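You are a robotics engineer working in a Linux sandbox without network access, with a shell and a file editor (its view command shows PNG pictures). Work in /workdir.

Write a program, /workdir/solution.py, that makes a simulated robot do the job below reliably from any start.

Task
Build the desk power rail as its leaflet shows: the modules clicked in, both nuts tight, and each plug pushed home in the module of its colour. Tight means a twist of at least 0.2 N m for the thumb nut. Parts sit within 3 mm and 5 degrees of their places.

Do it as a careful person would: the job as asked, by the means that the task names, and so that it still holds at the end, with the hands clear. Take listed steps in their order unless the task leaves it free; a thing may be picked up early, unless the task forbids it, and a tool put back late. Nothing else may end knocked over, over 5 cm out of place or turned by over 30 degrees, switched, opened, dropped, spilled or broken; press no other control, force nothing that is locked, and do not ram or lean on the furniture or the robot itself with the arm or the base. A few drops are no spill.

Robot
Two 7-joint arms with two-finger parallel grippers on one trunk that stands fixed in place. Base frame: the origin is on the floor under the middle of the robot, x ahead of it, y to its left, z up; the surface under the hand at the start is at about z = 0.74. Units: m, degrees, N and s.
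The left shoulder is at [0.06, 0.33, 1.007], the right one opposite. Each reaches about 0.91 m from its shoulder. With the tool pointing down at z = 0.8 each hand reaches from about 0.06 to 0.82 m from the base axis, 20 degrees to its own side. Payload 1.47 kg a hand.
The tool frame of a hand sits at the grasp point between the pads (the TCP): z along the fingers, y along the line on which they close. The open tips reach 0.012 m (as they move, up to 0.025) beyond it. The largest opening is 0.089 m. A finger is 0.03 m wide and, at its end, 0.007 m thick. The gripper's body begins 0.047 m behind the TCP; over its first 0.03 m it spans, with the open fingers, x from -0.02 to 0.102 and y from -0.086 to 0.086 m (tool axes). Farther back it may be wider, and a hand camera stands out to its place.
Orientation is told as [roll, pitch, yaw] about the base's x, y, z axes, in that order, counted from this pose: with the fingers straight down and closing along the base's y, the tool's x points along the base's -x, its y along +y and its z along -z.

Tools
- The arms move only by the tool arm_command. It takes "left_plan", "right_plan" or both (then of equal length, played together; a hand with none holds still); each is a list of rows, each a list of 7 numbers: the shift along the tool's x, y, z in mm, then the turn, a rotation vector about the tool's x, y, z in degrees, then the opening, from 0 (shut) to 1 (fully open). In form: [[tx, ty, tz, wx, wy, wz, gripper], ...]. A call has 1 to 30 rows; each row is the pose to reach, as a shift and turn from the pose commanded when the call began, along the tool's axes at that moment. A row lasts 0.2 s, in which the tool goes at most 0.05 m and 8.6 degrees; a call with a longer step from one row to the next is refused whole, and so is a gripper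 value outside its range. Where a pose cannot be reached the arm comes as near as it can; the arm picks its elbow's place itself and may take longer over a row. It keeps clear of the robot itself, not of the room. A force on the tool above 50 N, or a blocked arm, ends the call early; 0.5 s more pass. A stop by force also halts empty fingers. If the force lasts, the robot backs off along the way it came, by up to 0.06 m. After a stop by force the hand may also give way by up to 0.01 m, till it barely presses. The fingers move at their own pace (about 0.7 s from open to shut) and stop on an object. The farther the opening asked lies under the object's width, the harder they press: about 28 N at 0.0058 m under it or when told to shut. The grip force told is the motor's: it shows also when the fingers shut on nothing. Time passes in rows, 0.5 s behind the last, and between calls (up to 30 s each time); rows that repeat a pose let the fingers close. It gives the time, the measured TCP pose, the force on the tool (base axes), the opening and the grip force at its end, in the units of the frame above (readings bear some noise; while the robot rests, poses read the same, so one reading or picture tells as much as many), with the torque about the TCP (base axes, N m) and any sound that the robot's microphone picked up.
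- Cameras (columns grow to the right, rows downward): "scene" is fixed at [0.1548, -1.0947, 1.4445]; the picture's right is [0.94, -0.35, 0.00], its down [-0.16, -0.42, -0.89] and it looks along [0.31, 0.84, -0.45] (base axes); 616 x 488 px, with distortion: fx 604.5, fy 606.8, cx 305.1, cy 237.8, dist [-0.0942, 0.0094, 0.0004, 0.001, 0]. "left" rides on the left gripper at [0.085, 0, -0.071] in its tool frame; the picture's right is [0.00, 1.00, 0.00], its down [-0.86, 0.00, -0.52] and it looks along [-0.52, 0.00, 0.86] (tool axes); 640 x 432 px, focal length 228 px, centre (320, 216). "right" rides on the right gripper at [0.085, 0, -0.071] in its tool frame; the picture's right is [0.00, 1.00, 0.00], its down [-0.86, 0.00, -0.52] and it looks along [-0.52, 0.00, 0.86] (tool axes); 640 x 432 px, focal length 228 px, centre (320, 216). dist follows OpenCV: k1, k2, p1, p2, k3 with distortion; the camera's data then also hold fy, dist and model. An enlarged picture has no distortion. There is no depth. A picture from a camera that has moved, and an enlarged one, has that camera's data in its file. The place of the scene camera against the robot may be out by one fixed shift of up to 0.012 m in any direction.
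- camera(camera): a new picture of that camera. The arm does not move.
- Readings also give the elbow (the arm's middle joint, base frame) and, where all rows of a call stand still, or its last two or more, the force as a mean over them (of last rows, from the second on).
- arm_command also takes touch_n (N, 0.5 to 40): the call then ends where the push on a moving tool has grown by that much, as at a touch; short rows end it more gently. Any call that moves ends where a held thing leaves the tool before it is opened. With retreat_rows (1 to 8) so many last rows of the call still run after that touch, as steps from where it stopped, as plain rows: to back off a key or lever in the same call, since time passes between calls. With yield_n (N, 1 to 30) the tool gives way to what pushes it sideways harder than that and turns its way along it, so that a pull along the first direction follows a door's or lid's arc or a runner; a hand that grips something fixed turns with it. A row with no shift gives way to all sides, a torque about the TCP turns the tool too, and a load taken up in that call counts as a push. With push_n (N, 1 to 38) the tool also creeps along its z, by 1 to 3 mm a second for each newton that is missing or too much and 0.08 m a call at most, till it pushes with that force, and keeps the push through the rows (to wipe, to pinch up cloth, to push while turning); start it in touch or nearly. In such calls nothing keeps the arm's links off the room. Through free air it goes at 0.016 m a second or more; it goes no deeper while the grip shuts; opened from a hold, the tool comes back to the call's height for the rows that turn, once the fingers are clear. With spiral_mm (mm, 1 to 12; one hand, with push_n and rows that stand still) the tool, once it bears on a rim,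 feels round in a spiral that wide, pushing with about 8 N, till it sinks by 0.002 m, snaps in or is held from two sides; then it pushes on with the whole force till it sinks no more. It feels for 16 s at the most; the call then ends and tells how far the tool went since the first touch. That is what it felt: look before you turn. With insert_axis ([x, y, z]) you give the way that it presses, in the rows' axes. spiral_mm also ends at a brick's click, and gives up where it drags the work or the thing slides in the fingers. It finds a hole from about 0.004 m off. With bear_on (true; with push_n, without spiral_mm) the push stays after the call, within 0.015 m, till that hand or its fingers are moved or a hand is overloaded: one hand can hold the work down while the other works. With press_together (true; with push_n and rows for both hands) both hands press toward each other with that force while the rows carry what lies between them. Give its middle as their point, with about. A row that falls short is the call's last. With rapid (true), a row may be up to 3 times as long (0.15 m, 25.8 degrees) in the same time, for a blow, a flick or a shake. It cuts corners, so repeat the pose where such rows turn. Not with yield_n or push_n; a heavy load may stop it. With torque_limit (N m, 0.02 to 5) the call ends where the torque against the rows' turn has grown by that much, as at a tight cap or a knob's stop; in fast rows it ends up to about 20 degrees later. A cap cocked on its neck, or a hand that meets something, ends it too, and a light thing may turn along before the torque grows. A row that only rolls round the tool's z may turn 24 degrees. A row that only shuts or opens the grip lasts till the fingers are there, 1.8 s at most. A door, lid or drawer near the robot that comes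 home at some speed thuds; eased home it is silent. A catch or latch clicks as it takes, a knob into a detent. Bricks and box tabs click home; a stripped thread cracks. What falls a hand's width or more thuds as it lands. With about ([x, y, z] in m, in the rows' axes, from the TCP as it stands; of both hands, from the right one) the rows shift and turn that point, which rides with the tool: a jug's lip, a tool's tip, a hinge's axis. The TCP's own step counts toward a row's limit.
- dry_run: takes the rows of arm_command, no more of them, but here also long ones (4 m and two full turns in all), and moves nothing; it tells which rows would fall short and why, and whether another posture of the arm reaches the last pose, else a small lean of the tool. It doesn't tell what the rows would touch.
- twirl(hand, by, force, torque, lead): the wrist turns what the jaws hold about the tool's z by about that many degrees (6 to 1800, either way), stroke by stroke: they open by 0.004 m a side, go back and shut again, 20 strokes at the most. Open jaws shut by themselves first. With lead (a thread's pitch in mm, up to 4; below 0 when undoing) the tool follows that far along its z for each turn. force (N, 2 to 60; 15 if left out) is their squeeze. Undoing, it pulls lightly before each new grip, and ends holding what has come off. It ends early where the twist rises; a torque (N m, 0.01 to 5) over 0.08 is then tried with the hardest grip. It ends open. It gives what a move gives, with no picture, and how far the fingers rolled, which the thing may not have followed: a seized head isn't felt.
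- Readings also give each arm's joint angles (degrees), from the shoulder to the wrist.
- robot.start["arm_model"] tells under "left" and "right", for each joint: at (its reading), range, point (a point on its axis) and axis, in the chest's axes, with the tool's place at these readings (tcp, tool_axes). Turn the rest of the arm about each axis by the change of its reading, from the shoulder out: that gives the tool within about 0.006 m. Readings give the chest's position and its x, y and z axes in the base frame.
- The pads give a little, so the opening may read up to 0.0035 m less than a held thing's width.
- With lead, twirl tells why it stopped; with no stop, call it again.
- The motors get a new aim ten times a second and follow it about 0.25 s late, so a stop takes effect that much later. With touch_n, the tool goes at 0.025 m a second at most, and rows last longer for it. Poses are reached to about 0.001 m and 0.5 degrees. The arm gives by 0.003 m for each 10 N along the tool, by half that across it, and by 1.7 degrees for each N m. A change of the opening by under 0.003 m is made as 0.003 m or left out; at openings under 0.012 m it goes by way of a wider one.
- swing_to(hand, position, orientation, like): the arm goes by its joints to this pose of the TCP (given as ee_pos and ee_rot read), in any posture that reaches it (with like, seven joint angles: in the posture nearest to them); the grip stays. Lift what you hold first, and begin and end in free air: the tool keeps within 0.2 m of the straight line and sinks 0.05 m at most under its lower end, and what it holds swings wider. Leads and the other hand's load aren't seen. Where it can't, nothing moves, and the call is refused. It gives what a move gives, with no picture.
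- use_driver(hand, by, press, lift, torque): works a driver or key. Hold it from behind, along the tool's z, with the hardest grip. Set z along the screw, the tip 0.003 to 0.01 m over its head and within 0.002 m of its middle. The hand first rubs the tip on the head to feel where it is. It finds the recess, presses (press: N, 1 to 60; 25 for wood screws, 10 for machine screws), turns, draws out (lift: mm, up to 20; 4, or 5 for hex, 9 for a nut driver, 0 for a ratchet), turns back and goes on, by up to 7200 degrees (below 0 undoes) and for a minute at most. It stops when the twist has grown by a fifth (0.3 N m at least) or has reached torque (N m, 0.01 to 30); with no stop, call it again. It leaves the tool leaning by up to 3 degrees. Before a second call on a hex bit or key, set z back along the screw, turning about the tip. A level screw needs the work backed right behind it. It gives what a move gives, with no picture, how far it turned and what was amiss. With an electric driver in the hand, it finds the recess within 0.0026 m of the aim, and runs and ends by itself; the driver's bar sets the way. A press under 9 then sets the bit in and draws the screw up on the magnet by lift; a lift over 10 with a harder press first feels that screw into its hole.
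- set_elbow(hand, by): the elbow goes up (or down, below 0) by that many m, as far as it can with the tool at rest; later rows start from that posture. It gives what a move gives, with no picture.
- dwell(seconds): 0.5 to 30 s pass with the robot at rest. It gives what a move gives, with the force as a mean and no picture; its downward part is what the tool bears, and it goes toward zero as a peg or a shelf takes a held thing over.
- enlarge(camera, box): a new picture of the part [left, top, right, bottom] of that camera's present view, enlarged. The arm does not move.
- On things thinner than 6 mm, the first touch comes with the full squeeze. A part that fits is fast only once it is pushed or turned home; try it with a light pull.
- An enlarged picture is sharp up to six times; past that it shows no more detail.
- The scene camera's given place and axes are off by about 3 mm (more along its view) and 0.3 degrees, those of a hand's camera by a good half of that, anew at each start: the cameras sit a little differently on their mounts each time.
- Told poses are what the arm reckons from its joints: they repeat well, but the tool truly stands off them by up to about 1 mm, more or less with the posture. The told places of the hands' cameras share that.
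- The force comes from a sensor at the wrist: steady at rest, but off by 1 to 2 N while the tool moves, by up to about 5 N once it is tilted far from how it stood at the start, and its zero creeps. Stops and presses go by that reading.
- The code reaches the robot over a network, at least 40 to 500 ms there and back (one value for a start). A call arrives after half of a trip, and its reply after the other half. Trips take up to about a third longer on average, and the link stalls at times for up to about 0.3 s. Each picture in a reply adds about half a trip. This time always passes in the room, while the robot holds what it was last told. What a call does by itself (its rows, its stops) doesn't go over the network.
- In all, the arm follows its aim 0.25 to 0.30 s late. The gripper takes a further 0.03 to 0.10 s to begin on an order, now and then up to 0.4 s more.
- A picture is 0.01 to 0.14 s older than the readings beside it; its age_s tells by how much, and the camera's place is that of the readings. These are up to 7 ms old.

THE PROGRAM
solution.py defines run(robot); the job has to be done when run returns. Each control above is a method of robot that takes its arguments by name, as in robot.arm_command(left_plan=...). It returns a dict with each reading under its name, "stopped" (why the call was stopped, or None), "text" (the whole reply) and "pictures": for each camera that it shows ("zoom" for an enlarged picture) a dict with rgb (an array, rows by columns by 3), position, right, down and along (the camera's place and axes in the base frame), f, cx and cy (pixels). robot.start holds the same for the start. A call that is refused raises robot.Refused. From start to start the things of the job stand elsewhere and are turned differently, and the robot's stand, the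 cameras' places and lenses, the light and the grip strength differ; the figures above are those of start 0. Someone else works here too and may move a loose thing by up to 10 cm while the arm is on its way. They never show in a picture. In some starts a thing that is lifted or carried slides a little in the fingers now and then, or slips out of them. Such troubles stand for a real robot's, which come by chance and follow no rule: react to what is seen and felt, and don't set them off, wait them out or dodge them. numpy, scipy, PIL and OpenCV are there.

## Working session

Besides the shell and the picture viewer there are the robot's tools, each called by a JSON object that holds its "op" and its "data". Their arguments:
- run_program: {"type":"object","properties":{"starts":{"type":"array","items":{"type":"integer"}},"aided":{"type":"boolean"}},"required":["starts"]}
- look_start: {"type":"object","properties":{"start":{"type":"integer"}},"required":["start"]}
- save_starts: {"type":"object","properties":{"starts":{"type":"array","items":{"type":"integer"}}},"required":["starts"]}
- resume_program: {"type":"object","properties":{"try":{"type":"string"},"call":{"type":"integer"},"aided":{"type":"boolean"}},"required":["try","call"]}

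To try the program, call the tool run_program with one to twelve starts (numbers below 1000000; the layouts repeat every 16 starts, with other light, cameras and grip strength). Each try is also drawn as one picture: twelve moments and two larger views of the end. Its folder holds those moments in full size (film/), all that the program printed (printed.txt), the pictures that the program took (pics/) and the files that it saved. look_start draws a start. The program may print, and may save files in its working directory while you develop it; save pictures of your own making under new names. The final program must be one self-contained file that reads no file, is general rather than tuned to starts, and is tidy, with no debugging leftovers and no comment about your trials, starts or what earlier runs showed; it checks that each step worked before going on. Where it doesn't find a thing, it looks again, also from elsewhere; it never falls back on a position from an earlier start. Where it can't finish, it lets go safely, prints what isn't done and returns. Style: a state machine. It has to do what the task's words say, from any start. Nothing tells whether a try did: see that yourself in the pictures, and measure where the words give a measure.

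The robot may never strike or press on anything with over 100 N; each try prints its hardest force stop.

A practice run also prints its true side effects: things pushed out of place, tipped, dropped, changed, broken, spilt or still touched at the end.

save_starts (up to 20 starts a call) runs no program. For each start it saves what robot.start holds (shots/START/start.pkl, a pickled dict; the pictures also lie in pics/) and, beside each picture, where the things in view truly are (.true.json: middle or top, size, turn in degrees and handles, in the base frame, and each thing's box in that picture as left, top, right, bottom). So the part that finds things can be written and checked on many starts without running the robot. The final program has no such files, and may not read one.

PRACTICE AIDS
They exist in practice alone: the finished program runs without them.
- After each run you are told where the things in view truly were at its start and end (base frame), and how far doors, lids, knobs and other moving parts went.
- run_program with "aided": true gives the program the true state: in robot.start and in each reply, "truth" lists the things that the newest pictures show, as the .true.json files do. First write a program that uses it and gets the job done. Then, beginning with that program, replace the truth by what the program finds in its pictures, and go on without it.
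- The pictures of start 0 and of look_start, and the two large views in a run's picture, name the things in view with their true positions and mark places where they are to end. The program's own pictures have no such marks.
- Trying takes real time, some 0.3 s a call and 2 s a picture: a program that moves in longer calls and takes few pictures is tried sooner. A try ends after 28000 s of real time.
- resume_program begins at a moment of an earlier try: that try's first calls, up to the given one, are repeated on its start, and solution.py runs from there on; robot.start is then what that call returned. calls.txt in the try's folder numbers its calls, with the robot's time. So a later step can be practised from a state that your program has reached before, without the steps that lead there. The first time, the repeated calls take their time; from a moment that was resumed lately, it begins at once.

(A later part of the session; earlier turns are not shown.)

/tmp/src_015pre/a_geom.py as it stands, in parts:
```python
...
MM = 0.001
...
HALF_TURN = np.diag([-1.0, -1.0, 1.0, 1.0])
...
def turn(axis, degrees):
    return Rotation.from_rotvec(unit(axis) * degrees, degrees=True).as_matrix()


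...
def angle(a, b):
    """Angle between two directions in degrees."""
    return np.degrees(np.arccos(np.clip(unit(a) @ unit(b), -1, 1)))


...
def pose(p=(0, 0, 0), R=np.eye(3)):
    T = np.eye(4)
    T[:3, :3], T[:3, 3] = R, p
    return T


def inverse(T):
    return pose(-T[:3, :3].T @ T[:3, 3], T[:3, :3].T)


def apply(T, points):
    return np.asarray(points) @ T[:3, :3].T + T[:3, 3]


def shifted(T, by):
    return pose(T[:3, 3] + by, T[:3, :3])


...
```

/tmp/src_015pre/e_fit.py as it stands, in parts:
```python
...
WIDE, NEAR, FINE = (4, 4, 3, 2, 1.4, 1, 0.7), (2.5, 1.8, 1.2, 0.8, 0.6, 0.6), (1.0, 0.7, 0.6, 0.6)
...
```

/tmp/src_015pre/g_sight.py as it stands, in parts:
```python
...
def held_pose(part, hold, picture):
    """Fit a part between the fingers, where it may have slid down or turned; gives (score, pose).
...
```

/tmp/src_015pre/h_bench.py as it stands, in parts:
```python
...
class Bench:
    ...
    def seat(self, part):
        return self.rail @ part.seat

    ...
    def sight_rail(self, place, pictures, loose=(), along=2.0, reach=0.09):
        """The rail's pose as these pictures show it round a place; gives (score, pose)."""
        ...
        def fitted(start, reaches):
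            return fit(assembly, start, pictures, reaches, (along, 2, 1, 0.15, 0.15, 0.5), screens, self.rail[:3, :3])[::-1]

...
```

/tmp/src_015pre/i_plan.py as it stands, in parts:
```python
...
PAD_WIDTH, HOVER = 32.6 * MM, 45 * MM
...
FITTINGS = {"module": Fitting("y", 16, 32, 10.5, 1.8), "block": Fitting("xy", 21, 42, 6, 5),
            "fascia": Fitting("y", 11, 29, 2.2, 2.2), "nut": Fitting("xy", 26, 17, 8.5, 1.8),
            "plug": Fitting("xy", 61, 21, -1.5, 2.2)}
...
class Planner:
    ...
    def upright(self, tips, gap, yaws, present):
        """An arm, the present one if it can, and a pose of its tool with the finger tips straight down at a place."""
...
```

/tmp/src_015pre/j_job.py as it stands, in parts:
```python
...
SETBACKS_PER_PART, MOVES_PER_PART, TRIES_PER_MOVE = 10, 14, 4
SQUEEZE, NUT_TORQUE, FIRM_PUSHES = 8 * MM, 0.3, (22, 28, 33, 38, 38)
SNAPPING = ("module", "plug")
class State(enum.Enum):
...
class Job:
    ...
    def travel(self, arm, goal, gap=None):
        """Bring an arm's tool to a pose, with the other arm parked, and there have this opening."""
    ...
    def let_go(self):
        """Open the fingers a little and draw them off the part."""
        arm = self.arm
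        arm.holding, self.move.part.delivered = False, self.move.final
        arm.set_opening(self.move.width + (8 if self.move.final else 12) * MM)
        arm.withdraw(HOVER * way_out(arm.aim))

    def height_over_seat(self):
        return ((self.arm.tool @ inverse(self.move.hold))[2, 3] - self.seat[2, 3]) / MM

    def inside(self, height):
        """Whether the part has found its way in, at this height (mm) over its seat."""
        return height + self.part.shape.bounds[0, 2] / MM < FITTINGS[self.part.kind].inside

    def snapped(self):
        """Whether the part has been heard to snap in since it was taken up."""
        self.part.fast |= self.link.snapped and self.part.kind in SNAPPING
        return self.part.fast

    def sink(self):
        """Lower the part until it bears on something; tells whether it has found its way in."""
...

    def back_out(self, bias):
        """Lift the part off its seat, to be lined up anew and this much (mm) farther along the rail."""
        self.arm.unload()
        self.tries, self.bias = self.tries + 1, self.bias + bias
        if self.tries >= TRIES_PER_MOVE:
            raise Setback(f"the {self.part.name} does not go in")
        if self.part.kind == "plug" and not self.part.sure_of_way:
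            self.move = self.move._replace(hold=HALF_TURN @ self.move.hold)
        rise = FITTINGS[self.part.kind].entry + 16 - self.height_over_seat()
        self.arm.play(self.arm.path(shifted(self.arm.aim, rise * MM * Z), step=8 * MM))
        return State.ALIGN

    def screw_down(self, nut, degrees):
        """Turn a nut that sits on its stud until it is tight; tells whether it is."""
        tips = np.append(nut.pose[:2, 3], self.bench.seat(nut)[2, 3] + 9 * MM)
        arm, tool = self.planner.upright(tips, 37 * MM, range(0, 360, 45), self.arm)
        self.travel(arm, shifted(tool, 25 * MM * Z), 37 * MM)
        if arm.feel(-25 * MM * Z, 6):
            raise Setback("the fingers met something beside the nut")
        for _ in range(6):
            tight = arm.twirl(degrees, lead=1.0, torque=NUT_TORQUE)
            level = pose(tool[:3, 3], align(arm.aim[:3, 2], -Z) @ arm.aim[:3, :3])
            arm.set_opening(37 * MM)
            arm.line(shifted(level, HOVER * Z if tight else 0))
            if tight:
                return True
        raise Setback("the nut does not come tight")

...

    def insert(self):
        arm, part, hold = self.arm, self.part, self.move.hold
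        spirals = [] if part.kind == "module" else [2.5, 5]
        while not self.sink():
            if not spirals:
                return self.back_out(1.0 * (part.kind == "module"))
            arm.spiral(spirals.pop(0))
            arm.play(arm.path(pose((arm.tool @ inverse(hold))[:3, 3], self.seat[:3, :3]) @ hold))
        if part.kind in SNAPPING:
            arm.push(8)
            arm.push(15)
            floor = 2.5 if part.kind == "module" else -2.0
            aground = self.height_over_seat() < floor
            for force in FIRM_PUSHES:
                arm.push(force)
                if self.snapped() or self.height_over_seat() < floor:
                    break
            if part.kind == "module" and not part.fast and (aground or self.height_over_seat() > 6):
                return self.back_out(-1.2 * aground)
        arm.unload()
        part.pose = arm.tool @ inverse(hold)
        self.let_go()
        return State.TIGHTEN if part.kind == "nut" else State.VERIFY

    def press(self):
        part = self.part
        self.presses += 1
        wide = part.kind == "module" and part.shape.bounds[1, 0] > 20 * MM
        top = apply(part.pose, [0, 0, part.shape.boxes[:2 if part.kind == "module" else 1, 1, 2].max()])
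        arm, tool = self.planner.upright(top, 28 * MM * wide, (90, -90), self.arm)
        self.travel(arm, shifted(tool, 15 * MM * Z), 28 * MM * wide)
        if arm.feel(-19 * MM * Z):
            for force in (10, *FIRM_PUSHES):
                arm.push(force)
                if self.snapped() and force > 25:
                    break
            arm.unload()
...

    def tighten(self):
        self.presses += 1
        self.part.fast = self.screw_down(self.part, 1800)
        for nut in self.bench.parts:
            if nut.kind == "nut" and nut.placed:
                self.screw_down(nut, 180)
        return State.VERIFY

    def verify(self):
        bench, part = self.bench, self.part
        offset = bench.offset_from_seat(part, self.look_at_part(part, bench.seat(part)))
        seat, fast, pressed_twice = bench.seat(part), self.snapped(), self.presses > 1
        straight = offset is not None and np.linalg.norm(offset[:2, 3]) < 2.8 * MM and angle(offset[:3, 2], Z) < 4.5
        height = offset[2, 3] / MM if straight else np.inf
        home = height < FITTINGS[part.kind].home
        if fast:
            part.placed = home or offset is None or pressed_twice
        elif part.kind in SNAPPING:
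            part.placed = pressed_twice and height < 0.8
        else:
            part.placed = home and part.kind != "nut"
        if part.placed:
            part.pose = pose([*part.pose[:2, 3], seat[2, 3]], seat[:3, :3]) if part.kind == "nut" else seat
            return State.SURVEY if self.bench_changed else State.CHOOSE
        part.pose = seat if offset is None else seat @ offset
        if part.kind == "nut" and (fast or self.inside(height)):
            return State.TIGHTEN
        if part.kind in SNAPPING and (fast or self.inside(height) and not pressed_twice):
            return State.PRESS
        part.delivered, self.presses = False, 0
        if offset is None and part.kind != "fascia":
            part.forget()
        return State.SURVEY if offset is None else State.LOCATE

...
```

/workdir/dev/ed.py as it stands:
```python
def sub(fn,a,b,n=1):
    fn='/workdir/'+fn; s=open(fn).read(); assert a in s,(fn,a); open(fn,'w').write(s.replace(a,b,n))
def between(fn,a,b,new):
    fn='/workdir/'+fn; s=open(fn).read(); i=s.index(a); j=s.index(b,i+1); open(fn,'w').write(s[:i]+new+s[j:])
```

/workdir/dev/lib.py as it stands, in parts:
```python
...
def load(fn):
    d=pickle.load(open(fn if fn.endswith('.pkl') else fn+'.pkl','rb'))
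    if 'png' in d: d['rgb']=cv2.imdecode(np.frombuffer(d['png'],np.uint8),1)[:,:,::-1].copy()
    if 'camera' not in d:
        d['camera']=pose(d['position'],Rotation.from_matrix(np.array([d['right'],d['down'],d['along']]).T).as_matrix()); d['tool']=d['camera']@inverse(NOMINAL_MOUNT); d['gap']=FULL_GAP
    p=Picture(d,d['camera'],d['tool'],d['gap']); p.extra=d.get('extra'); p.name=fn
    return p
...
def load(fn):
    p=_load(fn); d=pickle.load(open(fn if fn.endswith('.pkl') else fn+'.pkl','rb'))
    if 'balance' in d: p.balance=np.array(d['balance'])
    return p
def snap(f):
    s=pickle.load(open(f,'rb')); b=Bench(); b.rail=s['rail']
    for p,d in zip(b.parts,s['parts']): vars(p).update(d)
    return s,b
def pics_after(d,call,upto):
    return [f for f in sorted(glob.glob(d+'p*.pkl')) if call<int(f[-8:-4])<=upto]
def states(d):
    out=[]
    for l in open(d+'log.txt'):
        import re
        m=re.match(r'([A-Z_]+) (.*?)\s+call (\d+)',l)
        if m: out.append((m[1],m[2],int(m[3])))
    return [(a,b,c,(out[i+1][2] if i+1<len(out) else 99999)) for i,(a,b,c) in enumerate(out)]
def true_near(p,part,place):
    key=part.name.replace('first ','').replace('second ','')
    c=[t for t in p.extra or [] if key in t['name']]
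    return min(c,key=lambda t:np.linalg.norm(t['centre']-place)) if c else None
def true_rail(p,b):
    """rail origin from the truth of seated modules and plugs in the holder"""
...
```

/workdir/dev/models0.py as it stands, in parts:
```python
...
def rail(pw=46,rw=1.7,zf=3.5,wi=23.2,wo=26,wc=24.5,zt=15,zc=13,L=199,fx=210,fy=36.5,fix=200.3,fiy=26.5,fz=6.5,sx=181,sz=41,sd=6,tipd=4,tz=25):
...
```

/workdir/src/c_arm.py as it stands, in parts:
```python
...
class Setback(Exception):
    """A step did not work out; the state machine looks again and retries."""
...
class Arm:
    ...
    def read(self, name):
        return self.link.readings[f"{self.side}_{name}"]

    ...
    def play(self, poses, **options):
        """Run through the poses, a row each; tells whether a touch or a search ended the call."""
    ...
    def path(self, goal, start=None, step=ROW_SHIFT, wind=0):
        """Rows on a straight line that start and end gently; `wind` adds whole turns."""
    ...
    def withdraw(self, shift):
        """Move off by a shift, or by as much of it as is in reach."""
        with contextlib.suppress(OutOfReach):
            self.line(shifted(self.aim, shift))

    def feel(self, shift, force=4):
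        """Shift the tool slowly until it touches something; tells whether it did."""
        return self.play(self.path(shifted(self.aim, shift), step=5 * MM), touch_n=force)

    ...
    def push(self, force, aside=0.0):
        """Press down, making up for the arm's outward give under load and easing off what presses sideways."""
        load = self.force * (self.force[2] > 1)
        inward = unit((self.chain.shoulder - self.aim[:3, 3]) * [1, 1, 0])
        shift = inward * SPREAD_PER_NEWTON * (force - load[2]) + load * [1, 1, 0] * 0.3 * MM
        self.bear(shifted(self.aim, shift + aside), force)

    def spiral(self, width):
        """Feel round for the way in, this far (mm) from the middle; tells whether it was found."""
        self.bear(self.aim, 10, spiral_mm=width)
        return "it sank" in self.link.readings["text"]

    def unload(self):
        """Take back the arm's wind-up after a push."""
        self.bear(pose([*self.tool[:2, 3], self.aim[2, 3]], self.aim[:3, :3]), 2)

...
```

```bash
cd /workdir && cat > /tmp/e2.py <<'EOF'
exec(open('/workdir/dev/ed.py').read())
J='src/j_job.py'
sub(J,'FIRM_PUSHES = 8 * MM, 0.3, (22, 28, 33, 38, 38)','PUSHES = 8 * MM, 0.3, (15, 22, 28, 33, 38, 38)')
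between(J,'    def back_out(self','    def screw_down(self','''    def find_way_in(self):
        """Lower the part, feeling round if it bears on a rim; a plug's short pin is always felt in."""
        arm, kind, hold = self.arm, self.part.kind, self.move.hold
        found = self.sink() and kind != "plug"
        for width in () if kind == "module" else (2.5, 5):
            if not found:
                held = arm.spiral(width)
                arm.play(arm.path(pose((arm.tool @ inverse(hold))[:3, 3], self.seat[:3, :3]) @ hold))
                found = held and self.inside(self.height_over_seat() - 2.5) if kind == "plug" else self.sink()
        return found

    def push_home(self, aside=0.0, floor=0.0):
        """Nudge the part (mm) along the rail, then push ever harder till it snaps or the tool is under the floor."""
        self.arm.push(6, aside * MM * self.bench.rail[:3, 0])
        for force in PUSHES:
            self.arm.push(force)
            if force > 20 and (self.snapped() or self.arm.tool[2, 3] < floor):
                break
        self.arm.unload()

    def back_out(self, bias):
        """Lift the part off its seat, to be lined up anew and this much (mm) farther along the rail."""
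        self.arm.unload()
        self.tries, self.bias = self.tries + 1, self.bias + bias
        if self.tries >= TRIES_PER_MOVE:
            raise Setback(f"the {self.part.name} does not go in")
        if self.part.kind == "plug" and not self.part.sure_of_way:
            self.move = self.move._replace(hold=HALF_TURN @ self.move.hold)
        rise = FITTINGS[self.part.kind].entry + 16 - self.height_over_seat()
        self.arm.play(self.arm.path(shifted(self.arm.aim, rise * MM * Z), step=8 * MM))
        return State.ALIGN

''')
between(J,'    def insert(self','    def tighten(self','''    def insert(self):
        arm, part, hold = self.arm, self.part, self.move.hold
        if not self.find_way_in():
            return self.back_out(1.0 * (part.kind == "module"))
        home = (self.seat @ hold)[2, 3]
        if part.kind == "module":
            self.push_home(-self.bias - 0.4, home + 2.5 * MM)
            if not self.snapped() and self.height_over_seat() < 2.5:
                self.push_home(-3.5, home + 2.5 * MM)
            if not self.snapped() and self.height_over_seat() > 6:
                return self.back_out(0.0)
        elif part.kind == "plug":
            self.push_home(floor=home - 2 * MM)
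        else:
            arm.unload()
        part.pose = arm.tool @ inverse(hold)
        self.let_go()
        return State.TIGHTEN if part.kind == "nut" else State.VERIFY

    def press(self):
        part = self.part
        self.presses += 1
        along, _, height = apply(inverse(self.bench.seat(part)), part.pose[:3, 3]) / MM
        on_ridge = part.kind == "module" and not part.fast and height < 3
        wide = part.kind == "module" and part.shape.bounds[1, 0] > 20 * MM
        top = apply(part.pose, [0, 0, part.shape.boxes[:2 if part.kind == "module" else 1, 1, 2].max()])
        arm, tool = self.planner.upright(top, 28 * MM * wide, (90, -90), self.arm)
        self.travel(arm, shifted(tool, 15 * MM * Z), 28 * MM * wide)
        if arm.feel(-19 * MM * Z):
            arm.push(6)
            self.link.snapped = False
            self.push_home(on_ridge * (3.5 if along < -1 else -3.5))
        arm.withdraw(HOVER * Z)
        return State.VERIFY

''')
sub(J,'''            arm.push(6)
            self.link.snapped = False
''','''            arm.push(6)
''')
between(J,'        straight = offset is not None','        if fast:','''        shift, tilt, height = (np.inf,) * 3 if offset is None else \\
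            (np.linalg.norm(offset[:2, 3]) / MM, angle(offset[:3, 2], Z), offset[2, 3] / MM)
        straight = shift < 2.8 and tilt < 4.5
        home = straight and height < FITTINGS[part.kind].home
''')
sub(J,'part.placed = pressed_twice and height < 0.8','part.placed = pressed_twice and home and height < 0.8')
sub(J,'''        if part.kind == "nut" and (fast or self.inside(height)):
            return State.TIGHTEN
        if part.kind in SNAPPING and (fast or self.inside(height) and not pressed_twice):
            return State.PRESS
        part.delivered, self.presses = False, 0
''','''        if part.kind == "nut" and (fast or straight and self.inside(height)):
            return State.TIGHTEN
        if part.kind in SNAPPING and (fast or shift < 4.5 and tilt < 9 and self.inside(height) and not pressed_twice):
            return State.PRESS
        if part.kind == "plug" and pressed_twice and not part.sure_of_way:
            part.pose = part.pose @ HALF_TURN
        part.delivered, self.presses = False, 0
''')
EOF
python3 /tmp/e2.py && sed -n '/def verify/,/def recover/p' src/j_job.py; cat dev/t31.py; cat dev/t13.py
```

```text
    def verify(self):
        bench, part = self.bench, self.part
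        offset = bench.offset_from_seat(part, self.look_at_part(part, bench.seat(part)))
        seat, fast, pressed_twice = bench.seat(part), self.snapped(), self.presses > 1
        shift, tilt, height = (np.inf,) * 3 if offset is None else \
            (np.linalg.norm(offset[:2, 3]) / MM, angle(offset[:3, 2], Z), offset[2, 3] / MM)
        straight = shift < 2.8 and tilt < 4.5
        home = straight and height < FITTINGS[part.kind].home
        if fast:
            part.placed = home or offset is None or pressed_twice
        elif part.kind in SNAPPING:
            part.placed = pressed_twice and home and height < 0.8
        else:
            part.placed = home and part.kind != "nut"
        if part.placed:
            part.pose = pose([*part.pose[:2, 3], seat[2, 3]], seat[:3, :3]) if part.kind == "nut" else seat
            return State.SURVEY if self.bench_changed else State.CHOOSE
        part.pose = seat if offset is None else seat @ offset
        if part.kind == "nut" and (fast or straight and self.inside(height)):
            return State.TIGHTEN
        if part.kind in SNAPPING and (fast or shift < 4.5 and tilt < 9 and self.inside(height) and not pressed_twice):
            return State.PRESS
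        if part.kind == "plug" and pressed_twice and not part.sure_of_way:
            part.pose = part.pose @ HALF_TURN
        part.delivered, self.presses = False, 0
        if offset is None and part.kind != "fascia":
            part.forget()
        return State.SURVEY if offset is None else State.LOCATE

    def recover(self):
# recognition regression on the LOCATE pictures of aided runs: t31.py PATTERN [k/n] [odd] [prior]
exec(open('/workdir/dev/lib.py').read())
k,n=map(int,sys.argv[2].split('/')); res=[]; i=0
for d in sorted(glob.glob('/workdir/runs/%s_*/'%sys.argv[1])):
    for st,name,a,e in states(d):
        if st!='LOCATE' or not os.path.exists(d+'s%04d_LOCATE.pkl'%a): continue
        s,b=snap(d+'s%04d_LOCATE.pkl'%a); part=b.parts[s['part']]
        fs=pics_after(d,a,e)
        if part.kind=='fascia' or len(fs)<2 or part.pose is None: continue
        pics=[load(f) for f in fs]; t=true_near(pics[0],part,part.middle)
        if t is None or np.linalg.norm(t['centre']-part.middle)>0.02 or t['centre'][2]>0.8: continue
        odd=min(abs(t['tilt']-x) for x in (0,90,180))>4
        if 'odd' in sys.argv and not odd: continue
        i+=1
        if i%n!=k: continue
        t0=time.time(); place=part.middle
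        if 'prior' not in sys.argv: part.pose=None
        sc,T=b.examine(part,place,pics)
        er=(apply(T,part.shape.middle)-t['centre'])/MM; tilt=angle(T[:3,2],Z)
        dt=abs(tilt-t['tilt']) if part.kind!='block' else min(abs(tilt-t['tilt']),abs(180-tilt-t['tilt']))
        bad=np.linalg.norm(er)>4 or dt>6
        res.append((sc,bad,time.time()-t0,odd))
        if bad or sc<0.33 or odd: print('BAD' if bad else 'ok ',d[14:-1],a,part.name,'score %.2f'%sc,er.round(1),'tilt %.0f/%d'%(tilt,t['tilt']),'%.1fs'%res[-1][2],flush=True)
r=np.array(res); print(len(r),'bad',r[:,1].sum(),'odd',r[:,3].sum(),'score pct',np.percentile(r[:,0],[0,5,25,50,75]).round(2),'time',r[:,2].mean().round(1),r[:,2].max().round(1))
exec(open('/workdir/dev/lib.py').read())
for d in RUNS[int(sys.argv[1])::2]:
    t0=time.time(); T0=rail_truth(d); b=Bench()
    sv=[cload(f) for f in sorted(glob.glob(d+'survey*'))]
    ov=load(d+'overview') if os.path.exists(d+'overview.pkl') else None
    if ov:
        s,T=find_rail(ov); print(d[-12:],'rail %.2f'%s,((T[:3,3]-T0[:3,3])/MM).round(1),round(heading(T),2),'%.1fs'%(time.time()-t0))
    else: T=T0
    T,s=fit(RAIL,T,sv,WIDE+FINE,(20,20,10,.05,.05,5)); print('   fine %.2f'%s,((T[:3,3]-T0[:3,3])/MM).round(1),round(heading(T),2))
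    b.rail=T
    for h in HANDS:
        ps=[p for p in sv if p.hand==h]; bal=b.white_balance(ps)
        for p in ps: p.balance=bal
    t0=time.time(); [setattr(p,"pose",b.in_holder(p,sv)) for p in b.parts if p.kind=="plug"]; s,F=b.find_fascia(sv,b.rail@pose([0,0.1,0])); b.parts[12].pose=F; print('   fascia %.2f'%s,F[:3,3].round(4),round(heading(F),1),'%.1fs'%(time.time()-t0))
    t0=time.time(); b.find_missing(sv); tr=truth_of(d); print('   find %.1fs'%(time.time()-t0))
    for p in b.parts:
        ts=[t for t in tr if p.name.endswith(t['name'].replace('rail ',''))]
        if p.pose is None: print('   MISSING',p.name,[t['centre'] for t in ts]); continue
        if ts:
            e=min(np.linalg.norm(p.middle-t['centre']) for t in ts)/MM
            if e>6: print('   OFF',p.name,round(e,1),p.middle.round(3))
```

```bash
cd /workdir && cat > /tmp/e3.py <<'EOF'
exec(open('/workdir/dev/ed.py').read())
J='src/j_job.py'
sub(J,'found = held and self.inside(self.height_over_seat() - 2.5) if kind == "plug" else self.sink()','found = self.inside(self.height_over_seat() + (-2.5 if held else 3)) if kind == "plug" else self.sink()')
EOF
python3 /tmp/e3.py; cat > dev/t43.py <<'EOF'
# sight_rail regression on ALIGN pictures: t43.py PATTERN k/n
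exec(open('/workdir/dev/lib.py').read())
k,n=map(int,sys.argv[2].split('/')); i=0; res=[]
for d in sorted(glob.glob('/workdir/runs/%s_*/'%sys.argv[1])):
    for st,name,a,e in states(d):
        if st!='ALIGN' or not os.path.exists(d+'s%04d_ALIGN.pkl'%a): continue
        i+=1
        if i%n!=k: continue
        s,b=snap(d+'s%04d_ALIGN.pkl'%a); part=b.parts[s['part']]; hold,goal=s['move'][2],s['move'][5]
        if len(sys.argv)>3 and part.kind not in sys.argv[3:]: continue
        for f in pics_after(d,a,e):
            p=load(f); tr=true_rail(p,b)
            sc,T=held_pose(part,hold,p)
            if sc>0.2: hold=inverse(T)@p.tool
            if tr is None: continue
            t0=time.time()
            sc,rail=b.sight_rail(goal[:3,3],[p],[(part.shape,p.tool@inverse(hold))],0.01 if part.kind=='fascia' else 2.0)
            er=(apply(inverse(tr),apply(rail,part.seat[:3,3]))-part.seat[:3,3])/MM
            pr=(apply(inverse(tr),apply(b.rail,part.seat[:3,3]))-part.seat[:3,3])/MM
            res.append((d[14:-1],f[-8:-4],part.name,part.kind,sc,er,pr,time.time()-t0))
pickle.dump(res,open('/tmp/t43_%d.pkl'%k,'wb'))
EOF
cat > dev/t43s.py <<'EOF'
import pickle,numpy as np
np.set_printoptions(precision=1,suppress=True)
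R=pickle.load(open('/tmp/t43_0.pkl','rb'))+pickle.load(open('/tmp/t43_1.pkl','rb')); R.sort(key=lambda r:r[:2])
runs={}
for r in R: runs.setdefault(r[0],[]).append(r[5])
for r in R:
    dev=r[5]-np.median(runs[r[0]],0)
    if np.abs(dev).max()>1.7 or r[4]<0.25: print(r[0],r[1],r[2],'%.2f'%r[4],'err',r[5],'dev',dev,'prior',r[6])
for kind in ('module','block','fascia','nut','plug'):
    E=np.array([r[5] for r in R if r[3]==kind])
    if len(E): print(kind,len(E),'mean',E.mean(0),'sd',E.std(0).round(2).tolist(),'score %.2f'%np.mean([r[4] for r in R if r[3]==kind]),'time %.2f'%np.mean([r[7] for r in R if r[3]==kind]))
EOF
export OMP_NUM_THREADS=1 OPENBLAS_NUM_THREADS=1; time (python3 dev/t43.py 014 0/2 & python3 dev/t43.py 014 1/2; wait); python3 dev/t43s.py
```

```text
014_start35 0172 second white socket module 0.63 err [ 1.   0.6 -0.4] dev [1.9 0.6 0.3] prior [-1.   0.1 -1. ]
014_start35 0174 second white socket module 0.63 err [ 0.9  0.4 -0. ] dev [1.8 0.3 0.7] prior [-1.   0.1 -1. ]
014_start35 0483 first end block 0.57 err [ 1.5  0.4 -1.2] dev [ 2.4  0.3 -0.5] prior [ 0.   0.4 -1.2]
014_start35 0485 first end block 0.61 err [ 1.3  0.2 -1.2] dev [ 2.3  0.2 -0.5] prior [ 0.   0.4 -1.2]
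014_start35 0576 fascia 0.36 err [-0.2  0.5  1.1] dev [0.7 0.5 1.8] prior [-0.2 -0.1 -1. ]
014_start36 0284 usb module 0.07 err [-0.2 -0.4 -1. ] dev [ 0.4 -0.6 -0.2] prior [-0.6 -0.  -1. ]
014_start36 0616 first thumb nut 0.55 err [ 1.1  0.2 -0.7] dev [1.7 0.  0.1] prior [ 0.   0.5 -0.8]
014_start36 0789 video stick 0.65 err [ 1.3  0.4 -1.4] dev [ 1.9  0.2 -0.6] prior [-0.2 -1.8 -1.1]
014_start39 0504 first end block 0.58 err [ 1.8  0.2 -1.2] dev [ 1.9  0.3 -0.1] prior [-0.3 -0.3 -1.1]
014_start41 0118 second white socket module 0.68 err [-1.7  1.6 -0.6] dev [-1.7  1.   0.2] prior [-1.1  0.4 -1.3]
014_start41 0129 second white socket module 0.72 err [-2.2  1.1 -0.7] dev [-2.3  0.4  0.1] prior [-1.1 -0.2 -1.3]
014_start41 0131 second white socket module 0.61 err [-2.4  1.2 -0.5] dev [-2.5  0.6  0.3] prior [-1.1 -0.2 -1.3]
014_start41 0324 phone module 0.60 err [-2.   1.2 -0.1] dev [-2.1  0.5  0.7] prior [-0.3 -0.4 -1.3]
014_start41 0335 phone module 0.61 err [-2.   1.5 -0.2] dev [-2.1  0.8  0.6] prior [-0.6 -0.4 -1.3]
014_start41 0337 phone module 0.63 err [-1.8  1.3 -0.1] dev [-1.9  0.6  0.7] prior [-0.6 -0.4 -1.3]
014_start41 0385 network module 0.61 err [-1.9  1.4 -0. ] dev [-1.9  0.8  0.8] prior [-0.6 -0.4 -1.3]
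014_start41 0387 network module 0.64 err [-2.   1.3 -0. ] dev [-2.1  0.6  0.7] prior [-0.6 -0.4 -1.3]
014_start41 0414 audio module 0.62 err [ 2.5  0.  -1.2] dev [ 2.4 -0.6 -0.4] prior [-0.7 -0.5 -1.3]
014_start41 0619 second thumb nut 0.55 err [ 1.8  0.9 -1.4] dev [ 1.7  0.3 -0.7] prior [-0.3 -0.4 -1.3]
014_start41 0760 network tester 0.60 err [-0.3 -1.1 -0.8] dev [-0.4 -1.7  0. ] prior [ 0.9 -1.3 -1.3]
014_start43 0349 phone module 0.71 err [ 1.  -0.7 -0.5] dev [ 2.  -0.6  0.1] prior [-1.5 -0.7 -1.2]
014_start43 0608 second end block 0.71 err [ 1.  -0.3 -0.9] dev [ 2.  -0.2 -0.3] prior [-0.8 -0.8 -1.2]
014_start43 0610 second end block 0.70 err [ 1.1 -0.4 -1. ] dev [ 2.1 -0.3 -0.4] prior [-0.8 -0.8 -1.2]
014_start43 0715 second thumb nut 0.61 err [ 0.8  0.6 -1.2] dev [ 1.8  0.8 -0.5] prior [-0.2 -1.1 -1.2]
014_start43 0717 second thumb nut 0.64 err [ 0.8  1.9 -1. ] dev [ 1.8  2.1 -0.4] prior [-0.2 -1.1 -1.2]
014_start43 0766 red charger 0.56 err [ 0.9 -0.3 -1.5] dev [ 1.9 -0.1 -0.9] prior [ 0.2 -0.5 -1.3]
014_start44 0211 second white socket module 0.52 err [3.  1.2 0.3] dev [3.  1.  0.1] prior [ 0.7 -0.2  0.1]
014_start44 0213 second white socket module 0.44 err [ 2.  -0.9  0.1] dev [ 1.9 -1.1 -0. ] prior [ 0.7 -0.2  0.1]
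014_start44 0386 red socket module 0.47 err [-2.7  0.4  0.4] dev [-2.8  0.1  0.2] prior [-1.  -0.5  0.1]
014_start44 0395 red socket module 0.46 err [-2.7  0.3  0.4] dev [-2.8  0.   0.3] prior [-1.  -0.8  0.1]
014_start44 0404 red socket module 0.43 err [-2.5  0.2  0.3] dev [-2.6 -0.   0.2] prior [-1.  -0.8  0.1]
014_start45 0228 blank module 0.66 err [ 1.4 -0.4 -0.5] dev [1.8 0.2 0.5] prior [-0.1 -1.2 -1.5]
014_start45 0810 video stick 0.72 err [ 1.5  0.3 -2. ] dev [ 1.9  0.9 -1. ] prior [ 0.7 -1.2 -1.5]
014_start45 0812 video stick 0.70 err [ 1.5  0.3 -1.8] dev [ 1.8  0.9 -0.7] prior [ 0.7 -1.2 -1.5]
014_start46 0325 blank module 0.44 err [ 1.1 -0.2 -1.4] dev [ 1.8 -0.8 -1. ] prior [-1.2  0.2 -0.8]
014_start46 0373 usb module 0.50 err [ 1.8  1.5 -0.8] dev [ 2.5  1.  -0.4] prior [-1.3  0.  -0.8]
014_start46 0469 network module 0.59 err [1.1 0.5 0.1] dev [ 1.8 -0.   0.5] prior [-1.7  0.3 -0.9]
014_start46 0561 video module 0.44 err [ 1.3 -0.1 -0.9] dev [ 2.  -0.6 -0.5] prior [-1.6 -0.1 -0.9]
014_start47 0460 first end block 0.50 err [ 1.7  0.3 -0.1] dev [2.2 0.7 0.7] prior [-0.5 -0.6 -0.4]
014_start47 0639 second thumb nut 0.41 err [1.1 1.6 0.3] dev [1.6 2.  1.1] prior [-0.4 -0.6 -0.3]
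014_start47 0641 second thumb nut 0.46 err [-0.2  1.7 -1.6] dev [ 0.3  2.1 -0.8] prior [-0.4 -0.6 -0.3]
module 257 mean [-0.7  0.2 -0.6] sd [0.99, 0.58, 0.51] score 0.66 time 0.14
block 36 mean [ 0.3  0.1 -1. ] sd [0.81, 0.48, 0.43] score 0.63 time 0.13
fascia 16 mean [-0.1 -0.1 -0.6] sd [0.31, 0.53, 0.82] score 0.43 time 0.28
nut 28 mean [ 0.4  0.2 -0.8] sd [0.78, 0.72, 0.59] score 0.58 time 0.21
plug 52 mean [-0.1 -0.2 -1. ] sd [0.88, 0.58, 0.57] score 0.62 time 0.38
real	1m0.378s
user	1m55.530s
sys	0m0.741s
```

```bash
cd /workdir && cat > dev/t43.py <<'EOF'
# sight_rail regression on ALIGN pictures: t43.py PATTERN k/n
exec(open('/workdir/dev/lib.py').read())
if os.environ.get('PATCH'): exec(open(os.environ['PATCH']).read())
def true_rail2(p,b):
    est=[]
    for q in b.parts:
        if not(q.kind=='module' and q.placed): continue
        off=turn(Z,-90)@q.seat[:3,3]; t=true_near(p,q,b.rail[:3,3]+off)
        if t is not None and np.linalg.norm((t['centre']-off-b.rail[:3,3])[:2])<0.006 and t['tilt']<4: est.append((t['centre']-off)[:2])
    return pose([*np.mean(est,0),0.758],turn(Z,-90)) if est else true_rail(p,b)
k,n=map(int,sys.argv[2].split('/')); i=0; res=[]
for d in sorted(glob.glob('/workdir/runs/%s_*/'%sys.argv[1])):
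    for st,name,a,e in states(d):
        if st!='ALIGN' or not os.path.exists(d+'s%04d_ALIGN.pkl'%a): continue
        i+=1
        if i%n!=k: continue
        s,b=snap(d+'s%04d_ALIGN.pkl'%a); part=b.parts[s['part']]; hold,goal=s['move'][2],s['move'][5]
        if len(sys.argv)>3 and part.kind not in sys.argv[3:]: continue
        for j,f in enumerate(pics_after(d,a,e)):
            p=load(f); tr=true_rail2(p,b)
            sc,T=held_pose(part,hold,p)
            if sc>0.2: hold=inverse(T)@p.tool
            if tr is None: continue
            t0=time.time(); L=p.tool@inverse(hold); mid=apply(L,part.shape.middle); t=true_near(p,part,mid)
            sc,rail=b.sight_rail(goal[:3,3],[p],[(part.shape,L)],0.01 if part.kind=='fascia' else 2.0)
            er=(apply(inverse(tr),apply(rail,part.seat[:3,3]))-part.seat[:3,3])/MM
            he=tr[:3,:3].T@(mid-t['centre'])/MM if t is not None else np.full(3,np.nan)
            cam=tr[:3,:3].T@(p.eye-mid)/MM
            res.append((d[14:-1],f[-8:-4],part.name,part.kind,sc,er,he,time.time()-t0,cam,j,'lr'[s['move'][1]]))
pickle.dump(res,open('/tmp/t43_%d.pkl'%k,'wb'))
EOF
cat > dev/t43s.py <<'EOF'
import pickle,numpy as np,sys
np.set_printoptions(precision=1,suppress=True)
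R=pickle.load(open('/tmp/t43_0.pkl','rb'))+pickle.load(open('/tmp/t43_1.pkl','rb')); R.sort(key=lambda r:r[:2])
lim=float(sys.argv[1]) if len(sys.argv)>1 else 1.5
for r in R:
    dev=r[5]-r[6]
    if r[3]=='module' and np.abs(dev[:2]).max()>lim or r[4]<0.25: print(r[0],r[1],r[10],r[2],'%.2f'%r[4],'rail',r[5],'held',r[6],'rel',dev,'cam',r[8].round())
for kind in ('module','block','fascia','nut','plug'):
  for side in (-1,1):
    Q=[r for r in R if r[3]==kind and r[8][0]*side>0 and np.isfinite(r[6]).all() and r[9]==1]
    if not Q: continue
    E=np.array([r[5]-r[6] for r in Q]);A=np.array([r[5] for r in Q]);B=np.array([r[6] for r in Q])
    print(kind,side,len(E),'rel',E.mean(0),E.std(0).round(2).tolist(),'rail',A.mean(0),A.std(0).round(2).tolist(),'held',B.mean(0),B.std(0).round(2).tolist(),'score %.2f'%np.mean([r[4] for r in Q]),'time %.2f'%np.mean([r[7] for r in Q]))
EOF
export OMP_NUM_THREADS=1 OPENBLAS_NUM_THREADS=1; time (python3 dev/t43.py 014 0/2 & python3 dev/t43.py 014 1/2; wait); python3 dev/t43s.py; python3 - <<'EOF'
import pickle
d=pickle.load(open('/workdir/runs/014_start41/p0326.pkl','rb')); print(d['extra'][:2])
EOF
```

```text
014_start35 0081 l first white socket module 0.69 rail [-1.7  0.4 -0.6] held [-0.1 -0.1 -1.1] rel [-1.6  0.5  0.4] cam [81.  1. 91.]
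014_start36 0272 l usb module 0.51 rail [-0.9  0.5 -0.8] held [ 0.7  0.8 -1.1] rel [-1.6 -0.2  0.3] cam [-78.   1.  96.]
014_start36 0284 l usb module 0.07 rail [-0.2 -0.4 -1. ] held [ 0.9  0.6 -1.1] rel [-1.1 -1.1  0.1] cam [-78.   1.  96.]
014_start38 0102 l first white socket module 0.75 rail [-0.9 -0.2 -0.4] held [ 0.6 -0.4 -0.9] rel [-1.5  0.2  0.4] cam [84.  2. 94.]
014_start40 0080 l first white socket module 0.73 rail [-1.7 -0.2 -0.5] held [-0.1 -0.2 -0.8] rel [-1.5  0.   0.3] cam [84. -1. 98.]
014_start40 0105 l second white socket module 0.73 rail [-1.5 -0.1 -0.8] held [ 0.1  0.5 -0.7] rel [-1.6 -0.6 -0.1] cam [87. -1. 97.]
014_start41 0326 l phone module 0.41 rail [ 1.6  1.2 -0.2] held [-0.9  1.4 -0.5] rel [ 2.5 -0.2  0.3] cam [93. -0. 93.]
014_start43 0129 l second white socket module 0.66 rail [-1.9 -0.1 -0.6] held [-0.2  0.1 -0.9] rel [-1.7 -0.2  0.3] cam [88. -1. 98.]
014_start43 0154 l red socket module 0.76 rail [-1.8 -0.  -0.4] held [-0.1  0.4 -0.7] rel [-1.8 -0.5  0.3] cam [85.  0. 97.]
014_start43 0156 l red socket module 0.78 rail [-1.8 -0.2 -0.8] held [ 0.1  0.2 -0.4] rel [-1.9 -0.3 -0.4] cam [84. -0. 97.]
014_start43 0347 l phone module 0.49 rail [-0.3 -0.8 -0.8] held [ 1.5 -0.1 -1.4] rel [-1.8 -0.7  0.7] cam [-78.   0.  98.]
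014_start43 0486 l audio module 0.66 rail [-2.1  0.4 -0.5] held [-0.5  0.3 -0.7] rel [-1.6  0.1  0.2] cam [95. -0. 97.]
014_start44 0173 l first white socket module 0.72 rail [-1.8 -0.3 -0.4] held [-0.2 -0.3 -0.5] rel [-1.6  0.   0. ] cam [87.  0. 94.]
014_start44 0211 l second white socket module 0.52 rail [3.4 0.9 0.3] held [ 0.4 -0.3 -0.5] rel [3.  1.2 0.8] cam [-86.  -1.  95.]
014_start44 0213 l second white socket module 0.44 rail [ 2.3 -1.2  0.1] held [ 0.5 -0.5 -0.6] rel [ 1.8 -0.7  0.7] cam [-87.  -1.  95.]
014_start44 0324 l red socket module 0.52 rail [1.5 0.4 1.6] held [-1.2  0.4 -0.7] rel [2.7 0.  2.3] cam [83.  1. 94.]
014_start44 0386 l red socket module 0.47 rail [-2.7 -0.1  0.4] held [-0.8 -0.3 -1.3] rel [-2.   0.2  1.6] cam [86.  0. 94.]
014_start44 0395 l red socket module 0.46 rail [-2.7  0.   0.4] held [-0.4 -0.3 -0.6] rel [-2.3  0.4  1. ] cam [86.  1. 95.]
014_start44 0404 l red socket module 0.43 rail [-2.5 -0.   0.3] held [-0.3 -0.1 -1.7] rel [-2.2  0.   2. ] cam [85.  1. 96.]
014_start45 0215 l blank module 0.62 rail [-0.2 -0.1 -0.8] held [ 1.5  0.3 -1.8] rel [-1.8 -0.4  1. ] cam [-77.  -2.  92.]
014_start45 0226 l blank module 0.62 rail [ 0.  -0.4 -0.5] held [ 1.7 -0.4 -0.9] rel [-1.7 -0.   0.3] cam [-77.  -2.  92.]
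014_start45 0445 l audio module 0.55 rail [-0.9 -0.7 -0.1] held [ 1.2  0.  -0.9] rel [-2.1 -0.7  0.8] cam [-70.  -2.  99.]
014_start46 0234 l red socket module 0.45 rail [ 0.8  1.  -1.3] held [-1.3  0.4 -1.4] rel [2.1 0.6 0.1] cam [88. -1. 97.]
014_start46 0236 l red socket module 0.39 rail [ 0.8  0.9 -0.8] held [-0.7 -0.2 -0.9] rel [1.5 1.  0.2] cam [89. -1. 95.]
014_start46 0371 l usb module 0.33 rail [-2.3 -0.7 -1.1] held [ 0.3  0.  -0.7] rel [-2.6 -0.7 -0.4] cam [-77.   1.  93.]
014_start46 0467 l network module 0.45 rail [-1.1  0.9  0.9] held [ 0.9  0.5 -0.8] rel [-2.   0.3  1.8] cam [-76.   1.  94.]
module -1 26 rel [-0.2 -0.2  0.5] [0.8, 0.52, 0.44] rail [ 0.6 -0.  -0.4] [0.85, 0.6, 0.52] held [ 0.8  0.2 -0.9] [0.51, 0.47, 0.56] score 0.63 time 0.14
module 1 102 rel [-0.5  0.   0.4] [0.75, 0.48, 0.53] rail [-1.2 -0.  -0.6] [0.82, 0.57, 0.48] held [-0.7 -0.  -1.1] [0.53, 0.55, 0.56] score 0.67 time 0.14
block -1 13 rel [-0.2  0.3  0.2] [0.48, 0.38, 0.32] rail [ 0.5 -0.  -1. ] [0.68, 0.33, 0.42] held [ 0.6 -0.3 -1.2] [0.63, 0.39, 0.47] score 0.63 time 0.14
block 1 5 rel [-0.3  0.   0.6] [0.73, 0.11, 0.18] rail [-0.1  0.  -1. ] [1.01, 0.64, 0.23] held [ 0.2 -0.  -1.6] [0.86, 0.55, 0.38] score 0.60 time 0.12
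fascia -1 7 rel [-0.6  0.3  0.7] [0.38, 0.28, 0.64] rail [-0.1 -0.1 -0.5] [0.33, 0.53, 0.8] held [ 0.5 -0.4 -1.2] [0.6, 0.47, 0.38] score 0.42 time 0.28
fascia 1 1 rel [-0.1  0.  -0.2] [0.0, 0.0, 0.0] rail [-0.2 -0.3 -1.5] [0.0, 0.0, 0.0] held [-0.1 -0.3 -1.4] [0.0, 0.0, 0.0] score 0.48 time 0.28
nut -1 11 rel [ 0.   0.7 -0.4] [0.54, 1.14, 1.0] rail [ 0.4  0.3 -0.8] [0.67, 0.81, 0.62] held [ 0.3 -0.4 -0.4] [0.65, 0.61, 0.67] score 0.58 time 0.22
nut 1 3 rel [-1.2  0.   0. ] [1.12, 0.34, 0.4] rail [-0.1 -0.1 -0.8] [1.11, 0.48, 0.6] held [ 1.1 -0.1 -0.9] [0.2, 0.36, 0.57] score 0.62 time 0.19
plug -1 2 rel [ 0.4  0.2 -1. ] [0.1, 0.11, 0.15] rail [ 0.8  0.1 -1.3] [0.14, 0.32, 0.25] held [ 0.3 -0.1 -0.3] [0.24, 0.42, 0.4] score 0.57 time 0.29
plug 1 5 rel [ 0.2 -0.2 -0.6] [0.65, 0.19, 0.55] rail [-0.4 -0.3 -1.1] [0.63, 0.79, 0.51] held [-0.5 -0.1 -0.5] [0.66, 0.65, 0.35] score 0.64 time 0.28
[{'name': 'end block', 'centre': [0.703, -0.028, 0.769], 'size': [0.034, 0.045, 0.022], 'yaw': -152.0, 'tilt': 0, 'foot_top_z': [0.758, 0.78]}, {'name': 'end block', 'centre': [0.699, -0.176, 0.769], 'size': [0.034, 0.045, 0.022], 'yaw': -118.0, 'tilt': 0, 'foot_top_z': [0.758, 0.78]}]
real	1m0.349s
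user	1m57.950s
sys	0m0.400s
```

```bash
cd /workdir && cat > /tmp/e4.py <<'EOF'
exec(open('/workdir/dev/ed.py').read())
between('src/h_bench.py','        rough = fitted(self.rail, WIDE)[1]','    def white_balance','''        rail = fitted(self.rail, WIDE)[1]
        for axis in (1, 0) if along > 1 else (1,):
            places = np.tile(apply(back, rail[:3, 3]) * [1, 1, 0], (9, 1))
            places[:, axis] = np.linspace(-4, 4, 9) * MM
            rail = max((fitted(self.rail @ pose(start), FINE[:3]) for start in places), key=first)[1]
        return fitted(rail, FINE)

''')
EOF
python3 /tmp/e4.py; export OMP_NUM_THREADS=1 OPENBLAS_NUM_THREADS=1; time (python3 dev/t43.py 014 0/2 & python3 dev/t43.py 014 1/2; wait); python3 dev/t43s.py
```

```text
014_start35 0081 l first white socket module 0.69 rail [-1.7  0.4 -0.6] held [-0.1 -0.1 -1.1] rel [-1.6  0.5  0.4] cam [81.  1. 91.]
014_start36 0284 l usb module 0.08 rail [ 0.5 -0.6 -1. ] held [ 0.9  0.6 -1.1] rel [-0.4 -1.2  0.1] cam [-78.   1.  96.]
014_start38 0102 l first white socket module 0.75 rail [-0.9 -0.2 -0.4] held [ 0.6 -0.4 -0.9] rel [-1.5  0.2  0.4] cam [84.  2. 94.]
014_start40 0080 l first white socket module 0.73 rail [-1.7 -0.2 -0.5] held [-0.1 -0.2 -0.8] rel [-1.5  0.   0.3] cam [84. -1. 98.]
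014_start40 0105 l second white socket module 0.73 rail [-1.6 -0.1 -0.8] held [ 0.1  0.5 -0.7] rel [-1.6 -0.6 -0.1] cam [87. -1. 97.]
014_start43 0129 l second white socket module 0.66 rail [-1.9 -0.2 -0.6] held [-0.2  0.1 -0.9] rel [-1.7 -0.2  0.3] cam [88. -1. 98.]
014_start43 0154 l red socket module 0.76 rail [-1.8 -0.  -0.4] held [-0.1  0.4 -0.7] rel [-1.8 -0.5  0.3] cam [85.  0. 97.]
014_start43 0156 l red socket module 0.78 rail [-1.8 -0.2 -0.8] held [ 0.1  0.2 -0.4] rel [-1.9 -0.4 -0.4] cam [84. -0. 97.]
014_start43 0486 l audio module 0.66 rail [-2.1  0.4 -0.5] held [-0.5  0.3 -0.7] rel [-1.6  0.1  0.2] cam [95. -0. 97.]
014_start44 0173 l first white socket module 0.72 rail [-1.8 -0.3 -0.5] held [-0.2 -0.3 -0.5] rel [-1.6  0.  -0. ] cam [87.  0. 94.]
014_start44 0211 l second white socket module 0.52 rail [3.4 0.9 0.3] held [ 0.4 -0.3 -0.5] rel [3.  1.2 0.7] cam [-86.  -1.  95.]
014_start44 0213 l second white socket module 0.52 rail [ 3.6 -1.2  0.2] held [ 0.5 -0.5 -0.6] rel [ 3.1 -0.8  0.9] cam [-87.  -1.  95.]
014_start44 0272 l second white socket module 0.63 rail [-3.5  0.8 -0.4] held [-0.1 -0.5 -0.7] rel [-3.4  1.3  0.3] cam [83.  1. 94.]
014_start44 0274 l second white socket module 0.55 rail [-3.4  0.9 -0.1] held [-0.5 -0.4 -0.7] rel [-2.9  1.3  0.6] cam [83.  1. 94.]
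014_start44 0326 l red socket module 0.44 rail [-2.2  0.6  0.2] held [-0.3 -0.2 -0.9] rel [-1.9  0.8  1.1] cam [82.  1. 95.]
014_start44 0384 l red socket module 0.50 rail [-2.7 -0.2  0.6] held [-0.4  0.1 -0.5] rel [-2.3 -0.4  1.1] cam [86.  0. 94.]
014_start44 0386 l red socket module 0.46 rail [-2.7 -0.1  0.4] held [-0.8 -0.3 -1.3] rel [-2.   0.2  1.6] cam [86.  0. 94.]
014_start44 0393 l red socket module 0.57 rail [-2.7 -0.1  1.2] held [-0.6  0.  -0.6] rel [-2.1 -0.1  1.9] cam [86.  1. 95.]
014_start44 0395 l red socket module 0.46 rail [-2.7  0.   0.4] held [-0.4 -0.3 -0.6] rel [-2.3  0.4  1. ] cam [86.  1. 95.]
014_start44 0402 l red socket module 0.51 rail [-2.9 -0.1  0.5] held [-1.1 -0.1 -0.5] rel [-1.9 -0.   1. ] cam [86.  0. 95.]
014_start44 0404 l red socket module 0.43 rail [-2.5 -0.   0.4] held [-0.3 -0.1 -1.7] rel [-2.2  0.   2. ] cam [85.  1. 96.]
014_start45 0215 l blank module 0.62 rail [-0.2 -0.1 -0.8] held [ 1.5  0.3 -1.8] rel [-1.8 -0.4  1.1] cam [-77.  -2.  92.]
014_start45 0226 l blank module 0.62 rail [-0.  -0.5 -0.5] held [ 1.7 -0.4 -0.9] rel [-1.7 -0.   0.4] cam [-77.  -2.  92.]
014_start46 0180 l second white socket module 0.67 rail [-3.3  0.7 -0.3] held [-0.8  0.4 -1.2] rel [-2.5  0.3  0.9] cam [87. -1. 93.]
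014_start46 0182 l second white socket module 0.57 rail [-3.6  0.7 -0.3] held [-1.2  0.  -1.4] rel [-2.3  0.6  1.1] cam [88. -1. 92.]
014_start46 0234 l red socket module 0.50 rail [-2.8  1.  -1.1] held [-1.3  0.4 -1.4] rel [-1.5  0.6  0.2] cam [88. -1. 97.]
014_start46 0236 l red socket module 0.47 rail [-3.5  0.9 -0.8] held [-0.7 -0.2 -0.9] rel [-2.9  1.   0.1] cam [89. -1. 95.]
014_start46 0279 l red socket module 0.52 rail [-3.4  1.4 -1.1] held [-0.3  0.7  0. ] rel [-3.1  0.7 -1.1] cam [87. -1. 93.]
014_start46 0281 l red socket module 0.46 rail [-2.8  1.3 -0.5] held [-0.9  0.6 -0.6] rel [-1.9  0.7  0. ] cam [87. -1. 93.]
014_start46 0325 l blank module 0.45 rail [ 3.2 -0.4 -1.1] held [ 0.3 -0.2 -0.3] rel [ 2.9 -0.2 -0.8] cam [-76.   1.  93.]
014_start46 0327 l blank module 0.50 rail [ 3.5 -0.3 -0.6] held [ 0.7  0.4 -1.1] rel [ 2.8 -0.7  0.5] cam [-75.   1.  93.]
014_start46 0371 l usb module 0.49 rail [ 2.6 -0.7 -1.1] held [ 0.3  0.  -0.7] rel [ 2.3 -0.7 -0.5] cam [-77.   1.  93.]
014_start46 0373 l usb module 0.58 rail [ 2.9  1.3 -1.5] held [ 1.1 -0.1 -0.5] rel [ 1.7  1.4 -1. ] cam [-76.   1.  94.]
module -1 26 rel [ 0.1 -0.2  0.4] [1.07, 0.52, 0.56] rail [ 0.9 -0.  -0.5] [1.13, 0.6, 0.59] held [ 0.8  0.2 -0.9] [0.51, 0.47, 0.56] score 0.64 time 0.24
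module 1 102 rel [-0.7  0.   0.4] [0.7, 0.49, 0.54] rail [-1.4 -0.  -0.6] [0.78, 0.56, 0.5] held [-0.7 -0.  -1.1] [0.53, 0.55, 0.56] score 0.68 time 0.24
block -1 13 rel [-0.1  0.3  0.2] [0.65, 0.37, 0.27] rail [ 0.6 -0.  -1. ] [0.71, 0.33, 0.43] held [ 0.6 -0.3 -1.2] [0.63, 0.39, 0.47] score 0.63 time 0.24
block 1 5 rel [-0.3  0.   0.6] [0.73, 0.11, 0.2] rail [-0.1  0.  -1. ] [1.0, 0.64, 0.2] held [ 0.2 -0.  -1.6] [0.86, 0.55, 0.38] score 0.60 time 0.21
fascia -1 7 rel [-0.6  0.3  0.7] [0.38, 0.28, 0.64] rail [-0.1 -0.1 -0.5] [0.33, 0.53, 0.8] held [ 0.5 -0.4 -1.2] [0.6, 0.47, 0.38] score 0.42 time 0.28
fascia 1 1 rel [-0.1  0.  -0.2] [0.0, 0.0, 0.0] rail [-0.2 -0.3 -1.5] [0.0, 0.0, 0.0] held [-0.1 -0.3 -1.4] [0.0, 0.0, 0.0] score 0.48 time 0.28
nut -1 11 rel [-0.1  0.5 -0.6] [0.49, 1.01, 0.91] rail [ 0.2  0.1 -1. ] [0.62, 0.69, 0.56] held [ 0.3 -0.4 -0.4] [0.65, 0.61, 0.67] score 0.58 time 0.38
nut 1 3 rel [-1.3 -0.  -0.3] [0.99, 0.3, 0.22] rail [-0.2 -0.1 -1.1] [0.99, 0.46, 0.35] held [ 1.1 -0.1 -0.9] [0.2, 0.36, 0.57] score 0.61 time 0.33
plug -1 2 rel [ 0.4  0.2 -1. ] [0.11, 0.1, 0.17] rail [ 0.8  0.1 -1.3] [0.13, 0.32, 0.23] held [ 0.3 -0.1 -0.3] [0.24, 0.42, 0.4] score 0.57 time 0.50
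plug 1 5 rel [ 0.1 -0.2 -0.6] [0.67, 0.19, 0.53] rail [-0.4 -0.3 -1.1] [0.63, 0.79, 0.5] held [-0.5 -0.1 -0.5] [0.66, 0.65, 0.35] score 0.63 time 0.49
real	1m26.021s
user	2m45.120s
sys	0m0.419s
```

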